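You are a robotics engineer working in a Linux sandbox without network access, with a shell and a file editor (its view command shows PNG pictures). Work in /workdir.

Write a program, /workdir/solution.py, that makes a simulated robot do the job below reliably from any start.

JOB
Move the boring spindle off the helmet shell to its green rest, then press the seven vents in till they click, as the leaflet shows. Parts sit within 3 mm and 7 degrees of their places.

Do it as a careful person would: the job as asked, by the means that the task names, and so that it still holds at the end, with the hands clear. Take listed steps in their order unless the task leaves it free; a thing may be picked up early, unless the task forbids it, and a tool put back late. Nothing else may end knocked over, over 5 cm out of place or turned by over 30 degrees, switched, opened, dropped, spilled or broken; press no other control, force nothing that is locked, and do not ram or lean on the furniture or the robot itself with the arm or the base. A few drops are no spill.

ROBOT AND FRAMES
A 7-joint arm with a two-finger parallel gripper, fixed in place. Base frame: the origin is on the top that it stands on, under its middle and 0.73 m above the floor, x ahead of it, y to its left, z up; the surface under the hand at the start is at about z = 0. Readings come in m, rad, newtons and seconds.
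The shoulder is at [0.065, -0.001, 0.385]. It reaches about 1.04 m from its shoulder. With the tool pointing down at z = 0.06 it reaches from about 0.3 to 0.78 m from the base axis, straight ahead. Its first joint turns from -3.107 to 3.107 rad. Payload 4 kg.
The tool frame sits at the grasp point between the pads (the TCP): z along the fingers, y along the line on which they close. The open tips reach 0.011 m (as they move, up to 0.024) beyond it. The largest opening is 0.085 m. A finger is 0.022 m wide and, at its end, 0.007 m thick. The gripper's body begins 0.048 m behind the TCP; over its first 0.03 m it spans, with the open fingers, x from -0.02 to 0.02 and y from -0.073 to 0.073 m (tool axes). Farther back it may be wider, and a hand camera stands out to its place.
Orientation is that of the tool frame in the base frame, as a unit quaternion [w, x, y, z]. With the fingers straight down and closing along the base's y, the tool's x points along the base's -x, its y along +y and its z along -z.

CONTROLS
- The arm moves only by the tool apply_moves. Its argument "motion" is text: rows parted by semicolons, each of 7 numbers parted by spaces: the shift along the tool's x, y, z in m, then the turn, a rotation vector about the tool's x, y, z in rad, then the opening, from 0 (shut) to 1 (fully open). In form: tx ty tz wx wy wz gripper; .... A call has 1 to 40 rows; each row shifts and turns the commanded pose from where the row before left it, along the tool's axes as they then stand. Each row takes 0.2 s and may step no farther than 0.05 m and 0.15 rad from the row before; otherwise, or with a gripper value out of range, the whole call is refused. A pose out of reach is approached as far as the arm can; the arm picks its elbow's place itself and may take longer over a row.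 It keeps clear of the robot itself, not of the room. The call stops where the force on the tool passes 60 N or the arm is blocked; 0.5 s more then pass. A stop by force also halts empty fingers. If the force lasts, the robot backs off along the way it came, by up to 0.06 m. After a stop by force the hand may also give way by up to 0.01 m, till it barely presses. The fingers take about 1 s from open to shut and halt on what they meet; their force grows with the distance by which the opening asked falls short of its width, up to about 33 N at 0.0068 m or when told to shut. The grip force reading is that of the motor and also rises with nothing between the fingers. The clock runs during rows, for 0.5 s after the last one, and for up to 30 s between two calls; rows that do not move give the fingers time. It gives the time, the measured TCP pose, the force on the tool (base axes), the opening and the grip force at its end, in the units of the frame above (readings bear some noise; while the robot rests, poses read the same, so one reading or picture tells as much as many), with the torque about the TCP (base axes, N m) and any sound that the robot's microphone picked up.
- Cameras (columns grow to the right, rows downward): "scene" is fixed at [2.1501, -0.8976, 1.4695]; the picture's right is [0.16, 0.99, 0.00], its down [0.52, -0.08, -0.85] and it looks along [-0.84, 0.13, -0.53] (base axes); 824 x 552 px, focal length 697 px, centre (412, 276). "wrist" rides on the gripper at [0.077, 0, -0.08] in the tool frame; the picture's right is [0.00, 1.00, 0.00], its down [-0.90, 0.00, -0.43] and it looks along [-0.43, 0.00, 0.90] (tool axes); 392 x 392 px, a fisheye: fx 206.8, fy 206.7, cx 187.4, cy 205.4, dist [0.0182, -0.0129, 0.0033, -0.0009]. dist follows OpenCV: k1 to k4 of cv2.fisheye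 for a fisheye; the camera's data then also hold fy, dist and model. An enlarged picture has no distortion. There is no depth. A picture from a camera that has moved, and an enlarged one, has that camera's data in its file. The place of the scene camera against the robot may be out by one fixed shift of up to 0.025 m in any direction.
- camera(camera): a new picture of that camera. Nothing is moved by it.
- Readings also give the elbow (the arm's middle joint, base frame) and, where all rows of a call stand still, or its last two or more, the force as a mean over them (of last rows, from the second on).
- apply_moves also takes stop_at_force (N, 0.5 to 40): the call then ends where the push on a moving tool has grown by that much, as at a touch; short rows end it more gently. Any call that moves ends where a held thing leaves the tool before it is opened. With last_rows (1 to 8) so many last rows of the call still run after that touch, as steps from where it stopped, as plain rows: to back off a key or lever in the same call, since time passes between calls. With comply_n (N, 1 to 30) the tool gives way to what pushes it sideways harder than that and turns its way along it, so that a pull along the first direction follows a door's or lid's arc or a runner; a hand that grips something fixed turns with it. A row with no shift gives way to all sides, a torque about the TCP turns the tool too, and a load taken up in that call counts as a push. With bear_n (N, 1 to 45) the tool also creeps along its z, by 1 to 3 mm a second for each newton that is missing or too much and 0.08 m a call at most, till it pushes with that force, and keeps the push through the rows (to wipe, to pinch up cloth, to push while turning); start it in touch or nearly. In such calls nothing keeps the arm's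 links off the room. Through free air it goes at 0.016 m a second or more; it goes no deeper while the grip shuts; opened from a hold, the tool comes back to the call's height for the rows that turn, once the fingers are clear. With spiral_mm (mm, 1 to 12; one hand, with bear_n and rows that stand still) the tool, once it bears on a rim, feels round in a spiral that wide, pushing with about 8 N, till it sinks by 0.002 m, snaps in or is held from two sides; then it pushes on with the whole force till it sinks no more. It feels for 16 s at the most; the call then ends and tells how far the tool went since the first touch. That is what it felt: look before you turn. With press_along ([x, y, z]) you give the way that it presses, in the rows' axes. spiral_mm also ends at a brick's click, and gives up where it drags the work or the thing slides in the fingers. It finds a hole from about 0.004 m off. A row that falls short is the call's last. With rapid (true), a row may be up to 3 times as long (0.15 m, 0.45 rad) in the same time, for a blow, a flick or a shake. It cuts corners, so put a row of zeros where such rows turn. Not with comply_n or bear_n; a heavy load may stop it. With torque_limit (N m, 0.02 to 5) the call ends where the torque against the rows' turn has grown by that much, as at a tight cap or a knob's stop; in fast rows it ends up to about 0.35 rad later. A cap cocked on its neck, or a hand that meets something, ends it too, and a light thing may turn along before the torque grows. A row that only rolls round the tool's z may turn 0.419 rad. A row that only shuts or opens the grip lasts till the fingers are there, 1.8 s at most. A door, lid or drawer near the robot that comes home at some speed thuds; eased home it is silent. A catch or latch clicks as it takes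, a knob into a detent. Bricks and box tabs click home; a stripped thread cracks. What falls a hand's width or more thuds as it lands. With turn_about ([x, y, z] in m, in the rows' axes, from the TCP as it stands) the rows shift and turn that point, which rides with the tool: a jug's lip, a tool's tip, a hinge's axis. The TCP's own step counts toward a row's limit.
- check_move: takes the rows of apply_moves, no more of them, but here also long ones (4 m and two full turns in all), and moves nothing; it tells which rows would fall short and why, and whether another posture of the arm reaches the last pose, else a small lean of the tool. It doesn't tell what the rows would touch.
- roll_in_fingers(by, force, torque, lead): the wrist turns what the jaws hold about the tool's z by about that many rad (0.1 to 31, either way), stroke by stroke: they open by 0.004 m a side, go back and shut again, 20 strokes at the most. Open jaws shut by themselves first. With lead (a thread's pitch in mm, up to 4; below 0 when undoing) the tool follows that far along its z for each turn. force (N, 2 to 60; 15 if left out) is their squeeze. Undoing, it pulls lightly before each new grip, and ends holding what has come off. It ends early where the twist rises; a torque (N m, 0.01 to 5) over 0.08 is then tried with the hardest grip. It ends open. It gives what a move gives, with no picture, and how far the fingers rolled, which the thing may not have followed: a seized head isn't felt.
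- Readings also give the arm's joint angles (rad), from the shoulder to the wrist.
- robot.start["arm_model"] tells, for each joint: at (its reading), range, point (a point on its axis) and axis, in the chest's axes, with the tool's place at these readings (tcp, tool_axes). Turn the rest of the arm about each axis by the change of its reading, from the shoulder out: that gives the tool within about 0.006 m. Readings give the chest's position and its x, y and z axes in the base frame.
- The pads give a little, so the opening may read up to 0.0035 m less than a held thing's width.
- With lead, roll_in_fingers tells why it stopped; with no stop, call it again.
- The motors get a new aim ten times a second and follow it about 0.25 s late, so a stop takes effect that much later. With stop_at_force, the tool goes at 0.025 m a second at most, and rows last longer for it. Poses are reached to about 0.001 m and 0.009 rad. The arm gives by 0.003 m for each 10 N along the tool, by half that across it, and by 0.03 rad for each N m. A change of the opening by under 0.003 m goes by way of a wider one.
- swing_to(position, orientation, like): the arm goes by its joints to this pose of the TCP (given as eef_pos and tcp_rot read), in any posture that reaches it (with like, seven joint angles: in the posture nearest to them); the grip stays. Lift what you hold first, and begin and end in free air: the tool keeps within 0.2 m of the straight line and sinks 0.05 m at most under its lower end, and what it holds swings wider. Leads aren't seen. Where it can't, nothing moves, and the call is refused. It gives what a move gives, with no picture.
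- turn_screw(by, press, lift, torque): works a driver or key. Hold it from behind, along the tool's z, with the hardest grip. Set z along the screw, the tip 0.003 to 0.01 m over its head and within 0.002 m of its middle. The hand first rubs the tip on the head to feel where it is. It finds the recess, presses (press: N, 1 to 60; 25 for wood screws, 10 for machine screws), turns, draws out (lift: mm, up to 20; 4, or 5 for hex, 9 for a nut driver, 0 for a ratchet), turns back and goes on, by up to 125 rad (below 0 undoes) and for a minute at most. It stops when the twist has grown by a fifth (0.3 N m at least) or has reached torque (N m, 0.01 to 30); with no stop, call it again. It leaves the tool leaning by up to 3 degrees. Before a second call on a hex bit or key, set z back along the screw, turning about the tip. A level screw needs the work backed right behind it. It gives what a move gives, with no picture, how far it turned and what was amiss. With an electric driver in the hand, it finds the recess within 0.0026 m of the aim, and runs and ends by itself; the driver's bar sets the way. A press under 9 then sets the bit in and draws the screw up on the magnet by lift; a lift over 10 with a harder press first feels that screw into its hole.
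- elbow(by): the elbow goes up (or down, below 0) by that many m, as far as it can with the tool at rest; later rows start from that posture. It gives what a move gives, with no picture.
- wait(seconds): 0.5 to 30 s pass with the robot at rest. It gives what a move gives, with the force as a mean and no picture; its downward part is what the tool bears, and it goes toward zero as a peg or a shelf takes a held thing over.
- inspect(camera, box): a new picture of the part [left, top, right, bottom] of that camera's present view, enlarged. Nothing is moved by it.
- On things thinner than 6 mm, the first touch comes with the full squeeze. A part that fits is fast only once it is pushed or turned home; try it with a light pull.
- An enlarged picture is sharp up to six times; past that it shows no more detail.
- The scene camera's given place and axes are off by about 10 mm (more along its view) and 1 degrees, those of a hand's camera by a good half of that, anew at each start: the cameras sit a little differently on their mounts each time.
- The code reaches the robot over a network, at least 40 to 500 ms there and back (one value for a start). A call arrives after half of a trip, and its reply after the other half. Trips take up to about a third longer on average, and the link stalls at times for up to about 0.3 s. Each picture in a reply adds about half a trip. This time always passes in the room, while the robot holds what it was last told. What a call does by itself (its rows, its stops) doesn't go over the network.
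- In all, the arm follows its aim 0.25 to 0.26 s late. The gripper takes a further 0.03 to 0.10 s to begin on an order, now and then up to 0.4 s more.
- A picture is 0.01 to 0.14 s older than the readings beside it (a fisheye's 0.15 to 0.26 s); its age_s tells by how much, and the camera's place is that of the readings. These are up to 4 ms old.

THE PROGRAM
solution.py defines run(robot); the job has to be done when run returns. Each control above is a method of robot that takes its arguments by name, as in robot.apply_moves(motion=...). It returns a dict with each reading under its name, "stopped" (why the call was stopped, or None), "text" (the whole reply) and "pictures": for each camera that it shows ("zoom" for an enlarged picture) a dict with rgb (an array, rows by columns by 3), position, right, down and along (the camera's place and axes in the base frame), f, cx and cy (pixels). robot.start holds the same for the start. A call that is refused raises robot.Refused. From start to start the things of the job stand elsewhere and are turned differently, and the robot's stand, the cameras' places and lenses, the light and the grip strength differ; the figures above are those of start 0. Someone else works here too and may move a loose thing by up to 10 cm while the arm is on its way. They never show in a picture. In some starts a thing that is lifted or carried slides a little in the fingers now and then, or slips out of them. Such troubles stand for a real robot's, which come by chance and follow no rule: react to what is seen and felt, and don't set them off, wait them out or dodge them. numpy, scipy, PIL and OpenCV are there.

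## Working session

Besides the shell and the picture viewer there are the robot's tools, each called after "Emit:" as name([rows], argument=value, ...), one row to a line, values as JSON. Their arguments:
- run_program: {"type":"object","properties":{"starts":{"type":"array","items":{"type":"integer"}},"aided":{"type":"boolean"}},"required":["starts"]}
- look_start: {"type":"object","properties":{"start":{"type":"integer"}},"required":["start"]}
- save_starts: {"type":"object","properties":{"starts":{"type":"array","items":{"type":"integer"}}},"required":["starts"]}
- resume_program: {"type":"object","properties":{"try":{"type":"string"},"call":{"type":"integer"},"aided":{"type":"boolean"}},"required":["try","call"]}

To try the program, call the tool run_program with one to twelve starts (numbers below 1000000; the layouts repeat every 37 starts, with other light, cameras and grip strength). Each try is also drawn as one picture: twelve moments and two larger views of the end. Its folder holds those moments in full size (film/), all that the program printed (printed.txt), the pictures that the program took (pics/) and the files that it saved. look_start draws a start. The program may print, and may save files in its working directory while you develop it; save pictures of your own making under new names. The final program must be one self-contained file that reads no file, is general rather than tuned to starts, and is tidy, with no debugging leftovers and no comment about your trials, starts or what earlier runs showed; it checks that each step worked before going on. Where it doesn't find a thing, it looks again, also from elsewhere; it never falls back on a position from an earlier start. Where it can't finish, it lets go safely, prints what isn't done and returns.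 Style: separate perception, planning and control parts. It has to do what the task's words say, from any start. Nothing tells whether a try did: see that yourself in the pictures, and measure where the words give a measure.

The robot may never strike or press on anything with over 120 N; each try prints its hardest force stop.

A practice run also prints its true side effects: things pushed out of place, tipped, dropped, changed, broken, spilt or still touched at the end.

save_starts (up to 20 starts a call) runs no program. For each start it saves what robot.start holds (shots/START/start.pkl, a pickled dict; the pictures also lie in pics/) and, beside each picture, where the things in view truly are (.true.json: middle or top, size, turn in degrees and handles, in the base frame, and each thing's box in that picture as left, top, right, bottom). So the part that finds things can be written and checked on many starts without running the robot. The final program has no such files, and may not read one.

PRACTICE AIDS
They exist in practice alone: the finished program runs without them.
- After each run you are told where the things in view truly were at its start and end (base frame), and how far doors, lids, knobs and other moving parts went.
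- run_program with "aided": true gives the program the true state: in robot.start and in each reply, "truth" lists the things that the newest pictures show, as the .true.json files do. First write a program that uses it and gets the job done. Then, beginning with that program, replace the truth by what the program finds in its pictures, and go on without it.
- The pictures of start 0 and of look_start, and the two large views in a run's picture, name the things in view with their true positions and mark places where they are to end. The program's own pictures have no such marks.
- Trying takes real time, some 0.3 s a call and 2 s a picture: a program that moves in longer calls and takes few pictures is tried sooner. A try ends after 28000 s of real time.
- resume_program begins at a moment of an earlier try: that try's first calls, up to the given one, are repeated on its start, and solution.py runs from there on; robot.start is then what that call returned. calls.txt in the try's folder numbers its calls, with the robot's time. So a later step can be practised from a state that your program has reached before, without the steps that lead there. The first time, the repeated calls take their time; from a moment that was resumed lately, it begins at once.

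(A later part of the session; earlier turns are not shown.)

```bash
cd /workdir && cat src/20_plan.py src/30_control.py
```

```text
# ======================================================================================
# Planning
# ======================================================================================

def beyond(gaps):
    """The signed distance from a box-like body, given the gaps beyond its pairs of faces."""
    return np.sqrt(sum(np.maximum(gap, 0) ** 2 for gap in gaps)) + np.minimum(np.max(gaps, 0), 0)


def box_distance(xyz, low, high):
    return beyond([np.maximum(a - v, v - b) for v, a, b in zip(xyz, low, high)])


def post_distance(xyz, x, y, radius, low, high):
    return beyond([np.hypot(xyz[0] - x, xyz[1] - y) - radius, np.maximum(low - xyz[2], xyz[2] - high)])


class World:
    """The obstacles: the fixtures, the spindle where it stands, loose and seated vents."""

    def __init__(self, jig):
        self.jig = jig
        self.spindle = jig.out(COLLARS[0].centre)
        self.loose, self.seated = [], []

    def floor(self, points):
        """The height of the table, board, plate or rack under the points."""
        x, y, _ = np.moveaxis(self.jig.local(points), -1, 0)[..., None]
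        x0, x1, y0, y1, top = SLABS.T
        return np.max(top * (x > x0) * (x < x1) * (y > y0) * (y < y1), -1)

    def distance(self, points, ignore=None):
        """How far the points are from the nearest obstacle other than the one to ignore."""
        base = np.ascontiguousarray(points.reshape(-1, 3).T)
        local = np.ascontiguousarray(self.jig.local(base.T).T)
        scaled = (local.T - SHELL_CENTRE) / SHELL_HALF
        found = [base[2], (norm(scaled) - 1) * norm(scaled) / norm(scaled / SHELL_HALF),
                 post_distance(local, *REST_TOP[:2], REST_RADIUS, REST_TOP[2] - REST_DEPTH, REST_TOP[2]),
                 post_distance(local, *REST_TOP[:2], 0.014, 0, REST_TOP[2]),
                 box_distance(base, *STAND_PLATE)]
        found += [post_distance(base, *post) for post in STAND_POSTS]
        found += [np.max(faces[:, :3] @ local - faces[:, 3:], 0) for faces in SURROUNDINGS]
        found += [box_distance(local, (x0, y0, -1), (x1, y1, top)) for x0, x1, y0, y1, top in SLABS]
        found += [norm(local.T - clamp) - 0.02 for clamp in CLAMPS]
        found += [norm(base.T - vent.centre) - 0.015 for vent in self.loose + self.seated
                  if vent is not ignore]
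        if self.spindle is not None and self.spindle is not ignore:
            x, y, foot = self.spindle
            found.append(post_distance(base, x, y, 0.035, foot, foot + SPINDLE_TOP))
        return np.min(found, 0).reshape(points.shape[:-1])

    def settled(self, vent, eye):
        """The vent moved along the line of sight onto the surface under it, if that is near."""
        ray = unit(vent.centre - eye)
        gap = self.floor(vent.centre) + vent_height(vent.axis) - vent.centre[2]
        return vent.shifted(ray * gap / ray[2]) if abs(gap) < 0.004 else vent

    def in_sight(self, eye, points):
        share = np.linspace(0.035 / norm(eye - points), 1, 18).T[..., None]
        return self.distance(points[:, None] + share * (eye - points)[:, None]).min(1) > 0.011

    def cells(self, xs, ys):
        """Places on the jig frame's grid where the head of a loose vent could be."""
        points = self.jig.out(grid(xs, ys, [0]))
        points[:, 2] = self.floor(points) + 0.014
        fixtures = World(self.jig)
        return points[fixtures.distance(points) > 0.004]


def clear_of_hand(tool, opening, points):
    """Whether the hand's camera has the points in its view and not behind the fingers."""
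    rays = unit(tool.local(points) - CAMERA.p)
    balls = hand_balls(opening)
    balls = balls[balls[:, 2] > -0.06]
    offsets = balls[:, :3] - CAMERA.p
    hidden = angle(rays[:, None], offsets) < np.arcsin(balls[:, 3] / norm(offsets)) + 0.05
    return ~hidden.any(1) & (angle(rays, CAMERA.R[:, 2]) < 0.85)


def arm_chain(q):
    """The elbow, the wrist and the forearm's axes at the joint angles q."""
    upper = turn_about(UP, q[..., 0]) @ turn_about(EY, q[..., 1])
    fore = upper @ turn_about(-UP, q[..., 2]) @ turn_about(EY, q[..., 3])
    elbow = SHOULDER + UPPER_ARM * upper[..., 2]
    return elbow, elbow + FOREARM * fore[..., 2], fore


def tool_at(q):
    _, wrist, fore = arm_chain(q)
    R = fore @ turn_about(-UP, q[..., 4]) @ turn_about(EY, q[..., 5]) @ turn_about(UP, np.pi - q[..., 6])
    return Frame(wrist + HAND_LENGTH * R[..., 2], R)


def postures(tool, twist, flip):
    """The joint angles for tool poses, given the third joint's angle and the sign of the
    sixth; and how far they are from the ends of their ranges (below 0: out of reach)."""
    reach = tool.p - HAND_LENGTH * tool.R[..., 2] - SHOULDER
    cosine = (dot(reach, reach) - UPPER_ARM ** 2 - FOREARM ** 2) / (2 * UPPER_ARM * FOREARM)
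    bend = np.arccos(np.clip(cosine, -1, 1))
    ahead, aside = FOREARM * np.sin(bend) * np.cos(twist), -FOREARM * np.sin(bend) * np.sin(twist)
    level = dot(reach[..., :2], reach[..., :2]) - aside ** 2
    out = np.sqrt(np.maximum(level, 0))
    q = np.zeros((*out.shape, 7))
    q[..., 0] = np.arctan2(reach[..., 1], reach[..., 0]) - np.arctan2(aside, out)
    q[..., 1] = np.arctan2(out, reach[..., 2]) - np.arctan2(ahead, UPPER_ARM + FOREARM * np.cos(bend))
    q[..., 2], q[..., 3] = twist, bend
    rest = np.swapaxes(arm_chain(q)[2], -1, -2) @ tool.R
    q[..., 4] = -np.arctan2(flip * rest[..., 1, 2], flip * rest[..., 0, 2])
    q[..., 5] = flip * np.arccos(np.clip(rest[..., 2, 2], -1, 1))
    q[..., 6] = np.pi - np.arctan2(flip * rest[..., 2, 1], -flip * rest[..., 2, 0])
    q = wrap(q)
    room = np.minimum(q - JOINT_LOW, JOINT_HIGH - q).min(-1)
    return q, np.minimum(np.minimum(room, bend - 0.2), 4 * (out - 0.08))


def posture_at(tool, reading):
    """The joint angles, near those read, at which the arm's model has the tool at that pose."""
    def misses(q):
        model = tool_at(q)
        return np.r_[model.p - tool.p, 0.2 * (model.R - tool.R).ravel(), 0.01 * (q - reading)]

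    return least_squares(misses, reading).x


def hand_points(tool, balls):
    return tool.p[..., None, :] + balls[:, :3] @ np.swapaxes(tool.R, -1, -2)


def arm_clearance(world, q):
    """The least gap between the arm's links and the world, or the upper arm and the hand."""
    elbow, wrist, _ = arm_chain(q)
    links = [SHOULDER + t * (elbow - SHOULDER) for t in (0.5, 0.62, 0.75, 0.87)]
    links += [elbow + t * (wrist - elbow) for t in np.linspace(0, 0.85, 6)]
    links = np.stack(links, -2)
    hand = hand_points(tool_at(q), np.array([(0, 0, 0), (0, 0, -0.1), (0.06, 0, -0.12)]))
    own = norm(hand[..., None, :] - links[..., None, :4, :]).min((-1, -2)) - 0.13
    return np.minimum(world.distance(links).min(-1) - 0.06, own)


def clearance(world, q, balls):
    hand = world.distance(hand_points(tool_at(q), balls)) - balls[:, 3]
    return np.minimum(hand.min(-1), arm_clearance(world, q))


def travel_time(a, b):
    return np.abs(a - b).max(-1) / 0.34 + 0.7


def plan_route(world, start, goal, opening):
    """Postures that lead from start to goal with room to spare, or None."""
    balls = np.r_[hand_balls(opening), [(0, 0, PAD_TIP, 0.018)]]
    ends = np.array([start, goal])
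    end_room = clearance(world, ends, balls)

    def free(q):
        wanted = np.minimum(0.7 * end_room, end_room) - 0.002 + 0.06 * np.abs(q[:, None] - ends).max(-1)
        return clearance(world, q, balls) > np.minimum(wanted.min(1), 0.035)

    def passable(a, b):
        return free(np.linspace(a, b, 3 + int(np.abs(a - b).max() / 0.035))).all()

    if passable(start, goal):
        return [start, goal]
    chance = np.random.default_rng(0)
    nodes = [ends]
    for q in ends:
        tool = tool_at(q)
        shifts = np.r_[np.outer([0.05, 0.1, 0.17, 0.25, 0.35], UP), np.outer([-0.05, -0.12], tool.R[:, 2]),
                       chance.normal([0, 0, 0.15], 0.1, (25, 3))]
        nodes.append(postures(tool.shifted(shifts), q[2], np.sign(q[5]))[0])
    blend = start + chance.random((200, 1)) * (goal - start)
    blend += chance.normal([0, -0.3, 0, -0.1, 0, 0, 0], 0.35, (200, 7)) * np.linspace(0.3, 2, 200)[:, None]
    nodes = np.concatenate(nodes + [blend])
    usable = np.all((nodes > JOINT_LOW + 0.05) & (nodes < JOINT_HIGH - 0.05), 1) & free(nodes)
    usable &= (nodes[:, 3] > 0.25) & (np.abs(nodes[:, 5]) > 0.15)
    usable[:2] = True
    nodes = nodes[usable]
    costs = travel_time(nodes[:, None], nodes) + 0.5 * norm(nodes[:, None] - nodes) ** 1.5
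    passed = set()
    for _ in range(500):
        before = dijkstra(costs, indices=1, return_predecessors=True)[1]
        if before[0] < 0:
            break
        route = [0]
        while route[-1] != 1:
            route.append(before[route[-1]])
        for a, b in zip(route, route[1:]):
            if (a, b) not in passed and not passable(nodes[a], nodes[b]):
                costs[a, b] = costs[b, a] = 0
                break
            passed.add((a, b))
        else:
            return list(nodes[route])
    return None


@dataclass
class Station:
    """A tool pose to work at, the pose from which it is approached in a straight line, and
    the arm's posture there."""
    pose: Frame
    entry: Frame
    posture: np.ndarray
    opening: float
    cost: float
    index: int


TWISTS, FLIPS = grid([0, 0.5, -0.5, 1, -1, 1.5, -1.5], [1]).T


def stations(world, now, poses, costs, backs=0.0, opening=FULL_OPENING, ignore=None, margin=0.0):
    """Those of the poses that the hand and arm can take, cheapest first. `backs` are the
    shifts from the poses to their entries; `now` is the arm's posture."""
    if not len(costs):
        return []
    backs = np.broadcast_to(backs, poses.p.shape)
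    balls = hand_balls(opening)
    points = hand_points(poses, balls)
    gaps = np.min([world.distance(points + t * backs[:, None], ignore) for t in (0, 0.2, 0.5, 1)], 0)
    gaps -= balls[:, 3] + margin
    fingers, body = gaps[:, balls[:, 3] < 0.02].min(1), gaps[:, balls[:, 3] >= 0.02].min(1)
    costs = costs + 0.5 * np.clip(1 - fingers / 0.003, 0, 1) + 2 * np.clip(1 - body / 0.025, 0, 1) ** 2
    keep = np.flatnonzero((fingers > 0) & (body > 0.002))
    if not len(keep):
        return []
    tools = Frame(poses.p[keep, None], poses.R[keep, None])
    (inner, inner_room), (outer, outer_room) = (
        postures(tools.shifted(t * backs[keep, None]), TWISTS, FLIPS) for t in (0, 1))
    room = np.minimum(inner_room, outer_room)
    room = np.minimum(room, np.minimum(np.abs(inner[..., 5]), np.abs(outer[..., 5])) - 0.2)
    total = costs[keep, None] + 0.3 * np.abs(TWISTS) + 2 * np.clip(1 - room / 0.3, 0, 1) ** 2
    if now is not None:
        total += 0.12 * travel_time(now, outer)
    total[(room < 0.06) | (np.abs(inner - outer).max(-1) > 0.9)] = np.inf
    order = np.argsort(total, None)[:min(1500, np.isfinite(total).sum())]
    if not len(order):
        return []
    rows, columns = np.unravel_index(order, total.shape)
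    gap = np.minimum(*(arm_clearance(world, q[rows, columns]) for q in (inner, outer)))
    total = total[rows, columns] + 2 * np.clip(1 - gap / 0.04, 0, 1) ** 2
    found = {}
    for k in np.argsort(total):
        index = keep[rows[k]]
        if gap[k] > margin and index not in found and len(found) < 40:
            pose = Frame(poses.p[index], poses.R[index])
            found[index] = Station(pose, pose.shifted(backs[index]), outer[rows[k], columns[k]],
                                   opening, total[k], index)
    return list(found.values())


def vantages(world, now, eyes, yaws, costs=0.0):
    """Stations with the tool upright and the camera at one of the eyes; costs by eye and yaw."""
    R = np.tile(turn_about(UP, yaws) @ TOOL_DOWN, (len(eyes), 1, 1))
    poses = Frame(np.repeat(eyes, len(yaws), 0) - R @ CAMERA.p, R)
    costs = np.broadcast_to(costs, (len(eyes), len(yaws))).ravel()
    return stations(world, now, poses, costs, margin=0.025)


WIDE, NARROW = 0.042, 0.031
PAD_CORNERS = grid([-PAD_HALF, PAD_HALF], [0], [PAD_TIP])
FINGERS_ALONG = np.array([0, 0, 1.0])
LEANS = np.linspace(-0.72, 0.72, 13)


def fingertip_lead(centres, direction):
    """How far the fingertips reach past a vent's head middle along a direction (tool frame)."""
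    return np.max([dot(corner - centres, direction) for corner in PAD_CORNERS], 0)


def insertable(held):
    """Whether a vent that is held so (tool frame) can be pressed home."""
    return (angle(-held.axis, FINGERS_ALONG) < 0.8 and abs(held.axis[1]) < 0.3
            and fingertip_lead(held.centre, -held.axis) < HEAD_HALF + 0.001)


def grasps(world, vent, opening, seating):
    """Tool poses that pinch the vent, and their costs. The cheapest hold it ready for its
    hole (`seating` is the cost of that by LEANS); dearer ones let it be stood up, laid on its
    side or just moved, for a new grip."""
    closings = np.r_[spokes(vent.axis, 24), [vent.axis, -vent.axis]]
    closings = closings[np.abs(closings[:, 2]) < 0.3]
    steepest = unit(closings * closings[:, 2:] - UP)
    R = np.stack([np.cross(closings, steepest), closings, steepest], -1)
    R = (R[:, None] @ turn_about(EY, np.radians(steps(-60, 60, 5)))).reshape(-1, 3, 3)
    axes, downs = vent.axis @ R, -R[:, 2]
    lean = np.arctan2(axes[:, 0], -axes[:, 2])
    endwise = np.abs(axes[:, 1]) > 0.5
    centres = grid(steps(-0.009, 0.009, 0.001), [0], steps(0.014, 0.027, 0.0005))
    line = centres[:, None] + axes[:, None, None] * np.linspace(-HEAD_HALF, 0.0043, 12)[:, None]
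    inside = np.minimum(PAD_HALF - np.abs(line[..., 0]), PAD_TIP - line[..., 2])
    hold = np.clip(inside / 0.001, 0, 1).mean(-1) + 20 * np.clip(inside, 0, 0.005).mean(-1)
    hold -= 3 * np.abs(centres[:, 0])
    pads = grid([-0.012, 0.012], np.outer([-1, 1], [opening / 2, opening / 2 + 0.009]).ravel(), [0.005])
    floors = world.floor(vent.centre + pads @ np.swapaxes(R, 1, 2)).max(1)
    hold[fingertip_lead(centres, downs[:, None]) > vent.centre[2] - floors[:, None] - 0.0022] = 0
    sides = unit(FINGERS_ALONG - axes * axes[:, 2:])
    purposes = ((-axes, HEAD_HALF - 0.0012, np.interp(lean, LEANS, seating, 99, 99) + lean ** 2),
                (-axes, 0.013, 3 + np.abs(lean)), (sides, 0.0095, 8 + sides[:, 0] ** 2 + endwise),
                (axes, 0.004, 12 + axes[:, 0] ** 2))
    places, turns, costs = [], [], []
    for direction, lead, cost in purposes:
        merit = hold * (fingertip_lead(centres, direction[:, None]) < lead)
        use = (direction[:, 0] < 0.66) & (direction[:, 2] > 0.55) & (merit.max(1) > 0.45) & (cost < 20)
        middle = vent.centre - np.outer(endwise * STEM_LENGTH / 2, vent.axis)
        places.append((middle - np.einsum("nij,nj->ni", R, centres[merit.argmax(1)]))[use])
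        turns.append(R[use])
        costs.append((cost + 3 * (1 - merit.max(1)) + 2 * np.abs(R[:, 2, 1]))[use])
    return Frame(np.concatenate(places), np.concatenate(turns)), np.concatenate(costs)


def grasp_stations(world, now, vent, seating, failed=()):
    """Ways to pick the vent up, cheapest first; those like the failed poses come late."""
    found = []
    for opening, extra in ((WIDE, 0.0), (NARROW, 0.7)):
        if not found or found[0].cost > 2.5:
            poses, costs = grasps(world, vent, opening, seating)
            for pose in failed:
                alike = np.einsum("nij,ij->n", poses.R, pose.R) > 2.85
                costs = costs + 3 * (alike & (norm(poses.p - pose.p) < 0.02))
            found += stations(world, now, poses, costs + extra, -0.055 * poses.R[..., 2], opening, vent)
    return sorted(found, key=lambda station: station.cost)


def tool_for(held, target, like):
    """The tool pose that brings the held vent to the target with the least turn from `like`."""
    R = turn_onto(like @ held.axis, target.axis) @ like
    return Frame(target.centre - R @ held.centre, R)


def placings(held, target):
    """Tool poses all round the target's axis that bring the held vent there."""
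    R = turn_about(target.axis, circle(24)) @ turn_onto(held.axis, target.axis)
    return Frame(target.centre - R @ held.centre, R)


def seat_stations(world, now, held, seat):
    poses = placings(held, seat)
    return stations(world, now, poses, 0.5 * angle(poses.R[..., 2], -UP), 0.035 * seat.axis,
                    0.036, margin=-0.0015)


def seating_costs(world, seat):
    """How awkward it is to press a vent home that leans in the fingers by each of LEANS."""
    costs = []
    for lean in LEANS:
        axis = np.array([np.sin(lean), 0, -np.cos(lean)])
        centre = PAD_CORNERS[int(lean < 0)] + axis * 0.005 if abs(lean) > 0.3 else FINGERS_ALONG * 0.021
        found = seat_stations(world, None, Part(centre, axis), seat)
        costs.append(found[min(2, len(found) - 1)].cost + (len(found) < 3) if found else 99)
    return np.array(costs) - min(min(costs), 20)


def put_down_stations(world, now, held, seating):
    """Ways to stand or lay the held vent in a free place from which it can be gripped anew,
    each with the vent as it will lie."""
    spots = world.jig.out(grid(steps(-0.35, 0.4, 0.05), [-0.21, -0.25], [0]))
    spots = spots[world.distance(spots + 0.05 * UP) > 0.045]
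    spots = spots[np.all([norm(spots - vent.centre) > 0.09 for vent in world.loose] + [spots[:, 2] == 0], 0)]
    unhandy = 8 * np.abs(norm((spots - SHOULDER)[:, :2]) - 0.46) + norm(spots - tool_at(now).p)
    targets, poses, costs = [], [], []
    for k in np.argsort(unhandy)[:6]:
        for axis in np.r_[[UP, -UP], spokes(UP, 8) @ world.jig.R.T]:
            target = Part(spots[k] + UP * (vent_height(axis) + 0.001), axis, held.colour)
            ring = placings(held, target)
            rolls_to_edge = abs(axis @ world.jig.R[:, 0])
            for p, R in zip(ring.p, ring.R):
                if R[2, 2] < -0.45 and abs(R[2, 1]) < 0.3:
                    targets.append(target)
                    poses.append((p, R))
                    costs.append(unhandy[k] + 4 * (1 - axis[2]) + rolls_to_edge + 3 * abs(R[2, 1]))
    if not poses:
        return
    poses = Frame(*map(np.array, zip(*poses)))
    prospects, dear = {}, []
    for station in stations(world, now, poses, np.array(costs), 0.04 * UP, 0.036, margin=-0.001):
        target = targets[station.index]
        if target not in prospects:
            next_grips = grasp_stations(world, station.posture, target, seating)
            prospects[target] = next_grips[0].cost if next_grips else np.inf
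        if prospects[target] < 7 - 4 * min(target.axis[2], 0):
            yield station, target
        else:
            dear.append((station, target))
    yield from sorted(dear, key=lambda pair: prospects[pair[1]])


def search_stations(world, now, cells, weights, visited):
    """Vantages over the table, by how much weight of the cells they show from above."""
    eyes = world.jig.out(grid(steps(-0.45, 0.45, 0.1), steps(-0.34, 0.16, 0.1), [0.3, 0.43]))
    eyes = eyes[np.all([norm(eyes - eye) > 0.03 for eye in visited] + [world.distance(eyes) > 0.08], 0)]
    cells, weights = cells[::1 + len(cells) // 300], weights[::1 + len(cells) // 300]
    gains = np.zeros(len(eyes))
    for k, eye in enumerate(eyes):
        under = angle(eye - cells, UP) < 0.55
        if under.any():
            gains[k] = weights[under] @ world.in_sight(eye, cells[under])
    useful = gains > 0
    if not useful.any():
        return []
    return vantages(world, now, eyes[useful], circle(8), -2 * np.log(gains[useful, None]))


# ======================================================================================
# Control
# ======================================================================================

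class Setback(Exception):
    """A step did not work out; it may be tried again."""


class Arm:
    """Moves, grips and takes pictures, and keeps track of the commanded pose (`aim`)."""

    def __init__(self, robot):
        self.robot, self.reply = robot, robot.start
        self.lens = robot.start["pictures"]["wrist"]
        self.aim, self.opening = self.tool, FULL_OPENING
        self.mount, self.still, self.heard = np.zeros(6), True, ""

    @property
    def tool(self):
        turned = Rotation.from_quat(np.roll(self.reply["tcp_rot"], -1))
        return Frame(np.array(self.reply["eef_pos"], float), turned.as_matrix())

    @property
    def posture(self):
        return posture_at(self.tool, np.array(self.reply["joint angles"], float))

    @property
    def width(self):
        return self.reply["gripper_width"]

    @property
    def holding(self):
        return self.opening == 0 and self.width > 0.012

    def _note(self, reply, goal):
        """Take in a move's reply; whether the move got to its goal."""
        self.reply, self.still = reply, False
        self.heard += reply["text"].partition("heard:")[2].partition("\n")[0]
        self.aim, miss = goal, goal.local(self.tool.p)
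        if reply["stopped"] or norm(miss) > 0.004 + 0.0003 * norm(np.array(reply["contact_force"])) \
                or np.trace(goal.R.T @ self.tool.R) < 1 + 2 * np.cos(0.05):
            self.aim = self.tool
        log(f"   move {goal.p} miss {(self.tool.p - goal.p) * 1000} F {reply['contact_force']} w {self.width} q {reply['joint angles']} t {reply['time_s']}", (reply["stopped"] or "")[:60], *[h.split("\n")[0] for h in reply["text"].split("heard:")[1:]])  #dbg
        return self.aim is goal

    def _rows(self, goal, step, start=None):
        start = start or self.aim
        shift, twist = goal.p - start.p, Rotation.from_matrix(start.R.T @ goal.R).as_rotvec()
        count = int(np.clip(np.ceil(max(norm(shift) / step, norm(twist) / 0.1)), 1, 40))
        return ";".join(" ".join(f"{value:.6f}" for value in (
            *(shift / count @ start.R @ turn(twist * k / count)), *(twist / count),
            self.opening / FULL_OPENING)) for k in range(count))

    def line(self, goal, step=0.025, **options):
        """Move straight to the goal, `step` m to a row; whether it got there."""
        return self._note(self.robot.apply_moves(motion=self._rows(goal, step), **options), goal)

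    def can_reach(self, goal):
        return not self.robot.check_move(motion=self._rows(goal, 0.025)).get("would fall short")

    def swing(self, start, goal):
        """Move by the joints from one posture to another; whether it got there."""
        way = tool_at(np.linspace(start, goal, 9)).p
        chord = unit(way[-1] - way[0])
        bulge = norm(np.cross(way - way[0], chord)).max()
        if bulge > 0.12 or way[:, 2].min() < way[[0, -1], 2].min() - 0.025:
            return self.swing(start, (start + goal) / 2) and self.swing((start + goal) / 2, goal)
        pose = tool_at(goal)
        try:
            reply = self.robot.swing_to(
                position=pose.p.tolist(), like=goal.tolist(),
                orientation=np.roll(Rotation.from_matrix(pose.R).as_quat(), 1).tolist())
        except self.robot.Refused as why:
            log("   refused", goal, why)  #dbg
            return False
        log("   like", goal, "off", np.abs(np.array(reply["joint angles"]) - goal).max())  #dbg
        return self._note(reply, pose) and np.abs(reply["joint angles"] - goal).max() < 0.5

    def grip(self, opening):
        if opening != self.opening:
            self.opening, aim = opening, self.aim
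            self.line(aim)
            self.aim = self.aim if self.reply["stopped"] else aim

    def feel_in(self, direction, force):
        """Feel round for the hole that a held thing has just missed, and push it in."""
        rows = ";".join([self._rows(self.aim, 1)] * 5)
        reply = self.robot.apply_moves(motion=rows, bear_n=force, spiral_mm=4,
                                       press_along=(direction @ self.aim.R).tolist())
        log("   spiral:", reply["text"].partition("first touch")[2][:30])  #dbg
        self._note(reply, self.aim)
        self.aim = self.tool

    def pause(self, seconds):
        self.reply, self.still = self.robot.wait(seconds=seconds), True

    def look(self):
        if not self.still:
            self.pause(0.5)
        return Picture(self.robot.camera(camera="wrist")["pictures"]["wrist"], self.mount)

    def lens_now(self):
        """The wide picture's geometry at the present pose."""
        axes = self.tool.R @ CAMERA.R
        return Picture(dict(self.lens, position=self.tool.out(CAMERA.p), right=axes[:, 0],
                            down=axes[:, 1], along=axes[:, 2]), self.mount)

    def zoom(self, point, half):
        """An enlarged picture that reaches `half` m to each side of the point."""
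        if not self.still:
            self.pause(0.5)
        lens = self.lens_now()
        size = np.array(lens.rgb.shape[1::-1])
        half = np.clip(half / lens.pixel_size(point), 30, 130)
        middle = np.clip(lens.project(point), half, size - half)
        box = np.r_[middle - half, middle + half].astype(int).tolist()
        return Picture(self.robot.inspect(camera="wrist", box=box)["pictures"]["zoom"], self.mount)
```

```bash
cd /workdir && cat src/40_job.py; cat tools/build.py tools/load.py tools/resume.py tools/show.py
```

```text
# ======================================================================================
# The job
# ======================================================================================

class Job:
    def __init__(self, robot):
        self.robot, self.arm = robot, Arm(robot)
        self.survey = self.world = self.held = None
        self.lost_at, self.failed = None, []
        self.left = ["spindle to its rest"] + [f"{collar.colour} vent" for collar in COLLARS]

    def do(self):
        self.attempt(self.locate_jig, 1)
        self.attempt(self.calibrate_camera, 2)
        self.attempt(self.park_spindle, 5)
        self.left.pop(0)
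        self.arm.grip(WIDE)
        self.search(lambda: len(self.world.loose) >= len(COLLARS), self.survey.jig.p, 1)
        for collar in self.survey.collars():
            seat = collar.shifted(collar.axis * HEAD_HALF)
            seating, self.failed = seating_costs(self.world, seat), []
            self.attempt(lambda: self.fit_vent(seat, seating), 12)
            self.world.seated.append(seat)
            self.left.pop(0)

    def attempt(self, step, times):
        """Repeat a step until it reports that it is done."""
        reason = "it did not work out"
        for _ in range(times):
            try:
                if step():
                    return
            except Setback as setback:
                log("SETBACK", setback)  #dbg
                reason = setback
        raise Setback(reason)

    def travel(self, options):
        """Go to the entry of the first of the stations that can be reached, and return it."""
        arm, carrying = self.arm, self.arm.holding
        for station in islice(options, 8):
            now = arm.posture
            if np.abs(now - station.posture).max() < 0.25 and norm(arm.aim.p - station.entry.p) < 0.03:
                there = arm.line(station.entry)
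            else:
                route = plan_route(self.world, now, station.posture, max(arm.opening, arm.width))
                log("  route", route and len(route) - 1)  #dbg
                there = route and all(arm.swing(a, b) for a, b in zip(route, route[1:]))
            if carrying and not arm.holding:
                raise Setback("the vent slipped out of the fingers")
            if there and (station.pose.p == station.entry.p).all() or there and arm.can_reach(station.pose):
                return station
        raise Setback("no free way to go")

    def view_from(self, eye, yaws, costs=0.0):
        """Put the camera at the eye, or failing that near it."""
        shifts = np.r_[[(0, 0, 0)], 0.06 * spokes(UP, 6), 0.13 * spokes(UP, 6), [0.06 * UP]]
        self.travel(vantages(self.world, self.arm.posture, eye + shifts, yaws,
                             costs + 25 * norm(shifts)[:, None]))

    def in_view(self, points):
        eye = self.arm.tool.out(CAMERA.p)
        return (self.world.in_sight(eye, points)
                & clear_of_hand(self.arm.tool, max(self.arm.opening, self.arm.width), points))

    # ---- finding the jig ----

    def locate_jig(self):
        pictures, arm = self.robot.start["pictures"], self.arm
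        jig = find_jig(Picture(pictures["wrist"])) or find_jig(Picture(pictures["scene"]))
        for k in range(8):
            if jig:
                self.world = World(jig)
                self.view_from(jig.out([0.08, -0.03, 0.56] + 0.05 * min(k, 1) * spokes(UP, 8)[k]), circle(8))
            else:
                raised = arm.aim.shifted(UP * max(0.0, 0.52 - arm.aim.p[2]))
                arm.line(Frame(raised.p, turn(UP * (1.2, 1.2, -2.4, -1.2, -1.2)[k % 5]) @ raised.R))
            seen = find_jig(arm.look())
            if seen and jig:
                self.survey = Survey(seen, np.zeros(6), np.zeros((len(MARKS), 2)))
                self.world = World(seen)
                return True
            jig = jig or seen or find_jig(Picture(self.robot.camera(camera="scene")["pictures"]["scene"]))
        raise Setback("the jig with the spindle and the rest was not found")

    def calibrate_camera(self):
        """Look at the jig from four sides and fit its place and the camera's mounting error."""
        arm, jig, views, used = self.arm, self.survey.jig, [], []
        marks = np.array([disc.centre for disc, _ in self.survey.discs()])
        groups = np.split(np.arange(len(marks)), np.cumsum([len(COLLARS) - 1, len(RACKS[0])]))
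        for eye in ((0.2, -0.06, 0.48), (0.02, -0.13, 0.48), (-0.17, -0.02, 0.48), (0.07, 0.1, 0.48)):
            yaws = circle(16)
            self.view_from(jig.out(eye), yaws, sum(4 * np.exp(-wrap(yaws - yaw) ** 2 / 0.8) for yaw in used))
            used.append(np.arctan2(-arm.aim.R[1, 0], -arm.aim.R[0, 0]))
            unhidden = self.in_view(marks + 0.012 * UP)
            for group in groups:
                points = marks[group[unhidden[group]]]
                if len(points) > 1:
                    rays = unit(points - arm.tool.out(CAMERA.p))
                    half = angle(rays, rays.mean(0)).max() * 0.35 + 0.04
                    views.append((arm.zoom(arm.tool.out(CAMERA.p) + unit(rays.mean(0)) * 0.35, half).data, unhidden))
        keep("calib", (self.survey, views))  #dbg
        survey, misses = calibrate(self.survey, views)
        log("calibrated", survey.jig.p, np.degrees(np.arctan2(survey.jig.R[1, 0], survey.jig.R[0, 0])), survey.mount, survey.offsets.ravel(), len(misses), np.median(misses), np.mean(misses < 0.001))  #dbg
        log("collars", np.array([c.within(survey.jig).centre for c in survey.collars()[1:]]).ravel() * 1000, "truth", true_thing("spindle"))  #dbg
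        if np.sum(misses < 0.001) < 14 or np.median(misses) > 0.001:
            raise Setback("the camera could not be calibrated on the jig")
        self.survey, self.world, arm.mount = survey, World(survey.jig), survey.mount
        return True

    # ---- the spindle ----

    def find_spindle(self):
        """The frame of the foot of the standing spindle, seen from above."""
        top = self.world.spindle + UP * SPINDLE_TOP
        yaws = np.arctan2(self.survey.jig.R[1, 0], self.survey.jig.R[0, 0]) + circle(4)
        self.view_from(top + UP * 0.16, yaws)
        cap = find_cap(self.arm.zoom(top, 0.065), top)
        log("cap", cap and (cap.p, np.degrees(np.arctan2(cap.R[1, 0], cap.R[0, 0]))), "expected", top)  #dbg
        log("   true spindle", true_thing("spindle"))  #dbg
        if cap is None:
            raise Setback("the spindle is not where it stood")
        return cap.shifted(-UP * SPINDLE_TOP)

    def park_spindle(self):
        arm, world, rest = self.arm, self.world, self.survey.rest()
        foot = self.find_spindle()
        world.spindle = foot.p
        if norm(foot.p - rest) < 0.0018:
            return True
        arm.grip(FULL_OPENING)
        R = turn_about(UP, circle(4)) @ foot.R @ TOOL_DOWN
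        there = {station.index: station.cost for station in stations(
            world, None, Frame(np.tile(rest + UP * SPINDLE_GRIP, (4, 1)), R), np.zeros(4), 0.08 * UP,
            ignore=world.spindle)}
        station = self.travel(stations(
            world, arm.posture, Frame(np.tile(foot.p + UP * SPINDLE_GRIP, (4, 1)), R),
            np.array([there.get(k, 50) for k in range(4)]), 0.09 * UP, ignore=world.spindle))
        if arm.line(station.pose, stop_at_force=6):
            arm.grip(0)
            if abs(arm.width - CAP_WIDTH) < 0.007:
                self.carry_spindle(station.pose, rest)
        arm.grip(FULL_OPENING)
        arm.line(arm.aim.shifted(0.09 * UP))
        return False

    def carry_spindle(self, grasp, rest):
        arm = self.arm
        watch = GripWatch(arm.look(), arm.tool)
        height = max(grasp.p[2] + SPINDLE_BIT + 0.025, COLLARS[0].centre[2] + SPINDLE_GRIP)
        lifted = Frame(np.r_[grasp.p[:2], height], grasp.R)
        for goal, step in ((lifted, 0.008), (Frame(np.r_[rest[:2], height], grasp.R), 0.015)):
            if not arm.line(goal, step) and not arm.holding:
                raise Setback("the spindle slipped out of the fingers")
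        for _ in range(4):
            slip, likeness = watch.slip(arm.look(), arm.tool)
            log("spindle slip", slip.p * 1000, np.degrees(np.arcsin(slip.R[0, 2])), likeness)  #dbg
            log("   true spindle", true_thing("spindle"), arm.tool.p)  #dbg
            if likeness < 0.5:
                slip = Frame(np.zeros(3), np.eye(3))
            R = grasp.R @ slip.R.T
            goal = Frame(rest + UP * SPINDLE_GRIP - R @ slip.p, R)
            above = goal.shifted(UP * (SPINDLE_BIT + 0.01))
            near = norm(above.p - arm.aim.p) < 0.002
            arm.line(above, 0.01)
            if near:
                arm.line(goal.shifted(-0.012 * UP), 0.002, stop_at_force=7)
                if arm.tool.p[2] < goal.p[2] + 0.008:
                    break
                arm.line(above, 0.005)
        else:
            arm.line(goal.shifted(-0.012 * UP), 0.002, stop_at_force=7)
        self.world.spindle = rest

    # ---- finding vents ----

    def scan(self, picture, cells):
        """Note the vents that the picture shows at the cells, and return them."""
        holes = np.array([disc.centre for disc, radius in self.survey.discs() if radius == RACK_HOLE_RADIUS])
        found = []
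        for vent in find_vents(picture, cells, holes):
            if vent.score < SURE and picture.pixel_size(vent.centre) > 0.00045:
                vent = fit_vent(self.arm.zoom(vent.centre, 0.03), vent.centre, ALL_AXES, 0.005)
            plain = vent.colour in ("red", "blue") and vent.score > LIKELY
            log("  saw", vent.colour, round(vent.score, 2), vent.centre, vent.axis, true_error(vent))  #dbg
            if (plain or vent.colour and vent.score > SURE) and all(
                    norm(vent.centre - other.centre) > 0.018 for other in found):
                found.append(self.world.settled(vent, picture.camera.p))
        self.world.loose = found + [old for old in self.world.loose
                                    if all(norm(old.centre - new.centre) > 0.018 for new in found)]
        return found

    def search(self, enough, near, rounds):
        """Look the table over, starting near a point, until `enough` is found."""
        arm, world = self.arm, self.world
        for k in range(rounds):
            cells = world.cells(steps(-0.4, 0.42, 0.02), steps(-0.28, 0.26, 0.02)) if k == 0 else \
                world.cells(steps(-0.58, 0.58, 0.02), steps(-0.42, 0.36, 0.02))
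            visited = []
            for _ in range(12):
                cells = self.scan_from_here(cells, near, enough)
                if enough():
                    return
                weights = 1 / (1 + (norm(cells - near) / 0.25) ** 4)
                options = search_stations(world, arm.posture, cells, weights, visited)
                if not options:
                    break
                visited.append(self.travel(options).pose.out(CAMERA.p))

    def scan_from_here(self, cells, near, enough):
        """Scan the cells that are in good view, tile by tile; returns the others."""
        eye = self.arm.tool.out(CAMERA.p)
        good = self.in_view(cells) & (angle(eye - cells, UP) < 0.7) & (norm(eye - cells) < 0.56)
        unseen, least = np.ones(len(cells), bool), min(6, max(1, good.sum() // 2))
        while not enough():
            points = cells[good & unseen]
            counts = (norm(points[:, None] - points) < 0.1).sum(1)
            if not len(points) or counts.max() < least:
                break
            picture = self.arm.zoom(points[np.argmax(counts / (1 + norm(points - near)))], 0.115)
            shown = good & picture.shows(cells, 0.016)
            if not (shown & unseen).any():
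                break
            log("  tile", cells[shown].mean(0), (shown & unseen).sum(), "of", unseen.sum())  #dbg
            self.scan(picture, cells[shown])
            unseen &= ~shown
        return cells[unseen]

    # ---- handling vents ----

    def fit_vent(self, seat, seating):
        """One round of getting a vent into its seat; whether it is in."""
        try:
            if not self.arm.holding:
                self.pick(seat.colour, seating)
            if insertable(self.held) and seat_stations(self.world, None, self.held, seat):
                return self.insert(seat)
            self.put_down(seating)
            return False
        except Setback:
            if self.arm.opening == 0 and not self.arm.holding:
                self.lost_at = self.arm.tool.p * [1, 1, 0]
                self.arm.grip(WIDE)
                self.arm.pause(2)
            raise

    def pick(self, colour, seating):
        arm, world = self.arm, self.world

        def known():
            return [vent for vent in world.loose if vent.colour == colour]

        if not known():
            self.search(known, self.survey.jig.p if self.lost_at is None else self.lost_at, 2)
        choices = [(grasp_stations(world, arm.posture, vent, seating, self.failed), vent) for vent in known()]
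        choices = [choice for choice in choices if choice[0]]
        if not choices:
            world.loose = [vent for vent in world.loose if vent.colour != colour]
            raise Setback(f"no {colour} vent was found where it can be gripped")
        options, vent = min(choices, key=lambda choice: choice[0][0].cost)
        for fresh in (False, True, True, True):
            seen_from = arm.aim
            station = self.travel(options)
            log("pick", vent.colour, vent.centre, vent.axis, "cost", station.cost, "held", vent.within(station.pose).centre, vent.within(station.pose).axis, station.opening)  #dbg
            arm.grip(station.opening)
            if fresh and norm(seen_from.p - station.entry.p) < 0.04:
                break
            vent = self.look_again(vent)
            options = grasp_stations(world, arm.posture, vent, seating, self.failed)
        if arm.line(station.pose, 0.005, stop_at_force=7) or norm(arm.tool.p - station.pose.p) < 0.002:
            arm.grip(0)
        if arm.holding and 0.017 < arm.width < 0.027:
            self.held = vent.within(station.pose)
            world.loose.remove(vent)
            arm.line(arm.aim.shifted(0.004 * UP).backed(0.008))
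        else:
            self.failed.append(station.pose)
            arm.grip(station.opening)
        arm.line(station.entry)
        if not arm.holding:
            raise Setback("the grip on the vent failed")

    def look_again(self, vent):
        """The vent as it now lies, seen from close by."""
        world = self.world
        cells = world.cells(*(steps(v - 0.04, v + 0.04, 0.01) for v in world.jig.local(vent.centre)[:2]))
        world.loose.remove(vent)
        picture = self.arm.zoom(vent.centre, 0.05)
        found = [seen for seen in self.scan(picture, cells[picture.shows(cells, 0.01)])
                 if seen.colour == vent.colour]
        if not found:
            self.lost_at = vent.centre
            raise Setback("the vent has been moved")
        return min(found, key=lambda seen: norm(seen.centre - vent.centre))

    def look_in_hand(self):
        """Measure how the vent sits in the fingers."""
        picture = self.arm.zoom(self.arm.tool.out(self.held.centre), 0.024)
        tool = self.arm.tool
        expected = self.held.out_of(tool)
        axes = turn_about(tool.R[:, 1], steps(-0.3, 0.3, 0.15)) @ expected.axis
        seen = fit_vent(picture, expected.centre, axes, 0.004)
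        if seen.score < SURE:
            seen = max(seen, fit_vent(picture, expected.centre, ALL_AXES @ tool.R.T, 0.012),
                       key=lambda vent: vent.score)
        log("in hand", round(seen.score, 2), seen.within(tool).centre, seen.within(tool).axis, "expected", self.held.centre, self.held.axis, true_error(seen, tool))  #dbg
        if seen.score > LIKELY:
            self.held = replace(seen.within(tool), colour=self.held.colour)

    def line_up(self, target, way, gap):
        """Bring the held vent to `gap` short of the target, and return the tool pose that
        takes it all the way; None if the vent has shifted too much for that."""
        arm = self.arm
        for _ in range(3):
            before = self.held
            self.look_in_hand()
            if angle(before.axis, self.held.axis) > 0.35:
                return None
            goal = tool_for(self.held, target, arm.aim.R)
            arm.line(goal.shifted(way * gap), 0.008)
            if not arm.holding:
                raise Setback("the vent slipped out of the fingers")
            if norm(before.centre - self.held.centre) < 0.003 and angle(before.axis, self.held.axis) < 0.1:
                break
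        return goal

    def insert(self, seat):
        arm = self.arm
        self.travel(seat_stations(self.world, arm.posture, self.held, seat))
        goal = self.line_up(seat, seat.axis, STEM_LENGTH + 0.004)
        if goal is None:
            return False

        def short():
            return (arm.tool.p - goal.p) @ seat.axis

        arm.heard = ""
        arm.line(goal, 0.0015, stop_at_force=7)
        if short() > STEM_LENGTH - 0.003:
            arm.feel_in(-seat.axis, 12)
        if short() > STEM_LENGTH - 0.003:
            arm.line(arm.aim.shifted(0.025 * seat.axis))
            raise Setback("the vent did not enter its hole")
        arm.line(arm.aim.shifted(-(short() + 0.008) * seat.axis), 0.001, stop_at_force=20)
        log("pushed", short(), arm.heard)  #dbg
        arm.line(arm.tool)
        arm.grip(0.036)
        arm.line(arm.aim.shifted(0.05 * seat.axis))
        arm.grip(WIDE)
        return self.check_seat(seat)

    def check_seat(self, seat):
        """Whether the vent is home; one that stands proud is pressed with the fingertips."""
        arm = self.arm
        for _ in range(3):
            seen = fit_vent(arm.zoom(seat.centre, 0.03), seat.centre, [seat.axis], 0.008)
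            proud = (seen.centre - seat.centre) @ seat.axis
            log("SEAT", round(seen.score, 2), seen.colour, (seen.centre - seat.centre) @ self.survey.jig.R * 1000, "proud", proud, "tilt", np.degrees(angle(seen.axis, seat.axis)), seen.within(self.survey.jig).centre, seen.within(self.survey.jig).axis, arm.heard[:8], true_error(seat, self.survey.jig))  #dbg
            clicked = "snap" in arm.heard or "click" in arm.heard
            if not clicked and (seen.score < LIKELY or seen.colour != seat.colour):
                self.lost_at = seat.centre * [1, 1, 0]
                return False
            if clicked and (proud < 0.004 or seen.score < LIKELY):
                return True
            self.press(seat)
        return proud < 0.002

    def press(self, seat):
        arm = self.arm
        arm.grip(0)
        tips = [Part(FINGERS_ALONG * (PAD_TIP + HEAD_HALF), -FINGERS_ALONG)]
        for lean in (0.35, -0.35):
            axis = np.array([np.sin(lean), 0, -np.cos(lean)])
            tips.append(Part(PAD_CORNERS[int(lean < 0)] - axis * HEAD_HALF, axis))
        station = self.travel(option for tip in tips
                              for option in seat_stations(self.world, arm.posture, tip, seat)[:3])
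        arm.line(station.pose.shifted(-0.009 * seat.axis), 0.0015, stop_at_force=24)
        arm.line(station.entry.shifted(0.015 * seat.axis))
        arm.grip(WIDE)

    def put_down(self, seating):
        """Stand or lay the held vent in a free place, to grip it anew."""
        arm, targets = self.arm, {}

        def options():
            for station, target in put_down_stations(self.world, arm.posture, self.held, seating):
                targets[station.index] = target
                yield station

        target = targets[self.travel(options()).index]
        log("put down", target.centre, target.axis)  #dbg
        goal = self.line_up(target, UP, 0.008)
        if goal is None:
            return
        arm.line(goal.shifted(-0.003 * UP), 0.001, stop_at_force=3)
        arm.grip(WIDE)
        self.world.loose.append(target)
        arm.line(arm.aim.backed(0.055), 0.012)

    def withdraw(self):
        """Let go of whatever is held, as low as can be, and lift the hand clear."""
        arm = self.arm
        if arm.holding:
            arm.line(arm.aim.shifted(-UP * arm.aim.p[2]), 0.02, stop_at_force=5)
            arm.grip(min(FULL_OPENING, arm.width + 0.02))
        arm.line(arm.aim.backed(0.05), stop_at_force=10)


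def run(robot):
    job = Job(robot)
    try:
        job.do()
        print("Done: the spindle is on its rest and the seven vents have clicked in.")
    except (Setback, robot.Refused) as trouble:
        print(f"Stopped, as {trouble}. Not done: {', '.join(job.left)}.")
    job.withdraw()
import glob,sys,re
s=''.join(open(f).read() for f in sorted(glob.glob('/workdir/src/*.py')))
if len(sys.argv)>1 and sys.argv[1]=='final':
    s=''.join(l for l in s.splitlines(True) if not l.rstrip().endswith('#dbg'))
else:
    s+='''

import pickle, time
np.set_printoptions(precision=4, suppress=True, linewidth=200)
def log(*a): print(*a, flush=True)
def keep(name, x): pickle.dump((x[0].jig.p, x[0].jig.R, x[1]), open(name + ".pkl", "wb"))
TRUTH = {"all": []}
class Spy:
    def __init__(self, robot): self.__dict__["r"] = robot
    def __getattr__(self, name):
        f = getattr(self.r, name)
        if not callable(f) or name == "Refused": return f
        def call(**k):
            reply = f(**k)
            if reply.get("truth") and name in ("camera", "inspect"): TRUTH["all"] = reply["truth"]
            if "heard" in reply["text"] and name == "wait": log("   heard while waiting", reply["text"].partition("heard")[2][:30])
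            return reply
        return call
def true_thing(name): return [(t["centre"], t["yaw"], t["tilt"]) for t in TRUTH["all"] if name in t["name"]]
def true_error(vent, frame=None):
    best = None
    for t in TRUTH["all"]:
        if t["name"].endswith(" vent"):
            a, y = np.radians(t["tilt"]), np.radians(t["yaw"])
            axis = np.array([np.sin(a) * np.cos(y), np.sin(a) * np.sin(y), np.cos(a)])
            d = vent.centre - 0.0045 * vent.axis - np.array(t["centre"])
            if best is None or norm(d) < best[0]: best = (norm(d), d if frame is None else d @ frame.R, t, axis)
    if best is None: return ""
    return f"| true {best[2]['name'][:3]} err {np.round(best[1] * 1000, 1)} tilt {best[2]['tilt']} (mine {np.degrees(angle(vent.axis, UP)):.0f}) yaw {best[2]['yaw']}"
plain_run = run
def run(robot):
    plain_run(Spy(robot))
'''
    if len(sys.argv)>1: s+=open(sys.argv[1]).read()
open('/workdir/solution.py','w').write(s); print(len(s.splitlines()),'lines')
import sys,pickle,time,json,glob,os
for _f in sorted(glob.glob('/workdir/src/*.py')): exec(compile(open(_f).read(),_f,'exec'))
np.set_printoptions(precision=4,suppress=True,linewidth=170)
from PIL import Image
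def ld(f):
    d=json.load(open(f+'.json')); d={k:np.array(v) if isinstance(v,list) else v for k,v in d.items()}; d['rgb']=np.array(Image.open(f+'.png').convert('RGB')); return d
def truth(s):
    t=json.load(open(f'/workdir/shots/{s%37}/pics/000_scene.true.json'))['things']; t2=json.load(open(f'/workdir/shots/{s%37}/pics/000_wrist.true.json'))['things']
    sp=[x for x in t+t2 if 'spindle' in x['name']][0]
    vs=[]
    for x in t+t2:
        if x['name'].endswith(' vent') and not any(x['centre']==y['centre'] for y in vs): vs.append(x)
    return level_frame(sp['centre'][0],sp['centre'][1],np.radians(sp['yaw'])),vs
def yaw_of(f): return np.degrees(np.arctan2(f.R[1,0],f.R[0,0]))
def log(*a): pass
def true_error(*a): return ''
def resumed(robot, try_dir_line):
    """A Job in the state after calibration, for resumed practice."""
    import re
    robot = Spy(robot)
    robot.__dict__["start"] = dict(robot.wait(seconds=0.5), pictures=robot.camera(camera="wrist")["pictures"])
    job = Job(robot)
    nums = [np.array(g.split(), float) for g in re.findall(r"\[([^\]]*)\]", try_dir_line)]
    yaw = float(try_dir_line.split("]")[1].split()[0])
    job.survey = Survey(level_frame(*nums[0][:2], np.radians(yaw)), nums[1], np.zeros((len(MARKS), 2)))
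    job.world, job.arm.mount = World(job.survey.jig), nums[1]
    return job
import sys,glob
from PIL import Image,ImageDraw
r=sys.argv[1].split(':'); run=glob.glob(f'runs/{int(r[0]):03d}_start{r[1] if len(r)>1 else "*"}')[0]; a,b=int(sys.argv[2]),int(sys.argv[3]); cols=int(sys.argv[4]) if len(sys.argv)>4 else 5; sz=int(sys.argv[5]) if len(sys.argv)>5 else 300
fs=[f for f in sorted(glob.glob(run+'/pics/*.png'),key=lambda f:int(f.split('/')[-1].split('_')[0])) if a<=int(f.split('/')[-1].split('_')[0])<=b]
W=Image.new('RGB',(sz*cols,sz*((len(fs)+cols-1)//cols)))
for k,f in enumerate(fs):
    i=Image.open(f).convert('RGB'); s=min(i.size); i=i.crop(((i.width-s)//2,0,(i.width+s)//2,s)).resize((sz,sz),Image.LANCZOS)
    ImageDraw.Draw(i).text((3,3),f.split('/')[-1],fill=(255,0,255)); W.paste(i,(sz*(k%cols),sz*(k//cols)))
W.save('view/a.png')
```

```bash
cd /workdir && ls runs/014_start8/pics | grep png | tr '\n' ' '; grep -v "^   move\|like" runs/014_start8/printed.txt | cut -c1-260 | head -40; python tools/show.py 14 0 200 6 300
```

```text
000_scene.png 000_wrist.png 003_wrist.png 007_zoom.png 011_zoom.png 012_zoom.png 016_zoom.png 017_zoom.png 021_zoom.png 022_zoom.png 027_zoom.png 031_zoom.png 035_zoom.png 042_wrist.png 048_wrist.png 054_wrist.png 060_wrist.png 064_wrist.png 067_wrist.png 071_wrist.png 075_wrist.png 079_wrist.png 084_zoom.png 088_zoom.png 093_zoom.png 097_zoom.png 101_zoom.png 104_zoom.png 108_zoom.png 109_zoom.png   route 1
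  route 1
  route 1
  route 1
  route 1
calibrated [0.4517 0.0094 0.    ] -44.84371660227251 [ 0.0041  0.0058  0.0065  0.0036  0.0051 -0.0098] [-0.0001  0.0009  0.0001  0.0008 -0.0004  0.0008 -0.0001  0.0001  0.      0.001   0.0002  0.001   0.0015 -0.0009  0.0007  0.0001  0.0001 -0.0001] 27 9.006934
collars [-54.7125 -31.2164 166.809  -52.5229  29.7097 166.907   -0.8555 -48.6617 167.234   -0.394   51.8233 166.5491  48.1733 -28.1978 167.3106  53.3944  30.4496 167.4827] truth [([0.453, 0.01, 0.242], -45.0, 0)]
  route 2
[([0.453, 0.01, 0.242], -45.0, 0)]
  route 1
[([0.453, 0.01, 0.242], -45.0, 0)]
  route 1
cap (array([0.4528, 0.0085, 0.319 ]), np.float64(45.00000000000001)) expected [0.4517 0.0094 0.319 ]
   true spindle [([0.453, 0.01, 0.242], -45.0, 0)]
  route 1
h 0.11 0.044 25.8 [([0.453, 0.009, 0.242], -45.0, 0)]
h 0.1 0.0505 24.1 [([0.453, 0.009, 0.242], -45.0, 0)]
h 0.096 0.0545 22.0 [([0.453, 0.009, 0.242], -45.0, 0)]
h 0.093 0.0587 19.4 [([0.453, 0.009, 0.242], -45.0, 0)]
[([0.453, 0.009, 0.242], -45.0, 0)] [0.4532 0.0083 0.293 ]
[([0.343, -0.218, 0.279], -45.0, 11)] [ 0.3534 -0.2298  0.3501]
[([0.36, -0.236, 0.146], -45.0, 3)] [ 0.3543 -0.2301  0.22  ]
[([0.362, -0.238, 0.106], -45.0, 3)] [ 0.3558 -0.2325  0.1804]
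[([0.297, -0.319, 0.022], 128.0, 90)]
  route 1
[([0.297, -0.319, 0.022], 128.0, 90)]
  route 1
[([0.297, -0.319, 0.022], 128.0, 90)]
  route 1
[([0.297, -0.319, 0.022], 128.0, 90)]
  route 1
[([0.297, -0.319, 0.022], 128.0, 90)]
  route 1
[([0.297, -0.319, 0.022], 128.0, 90)]
  route 1
[([0.297, -0.319, 0.022], 128.0, 90)]
  route 1
```

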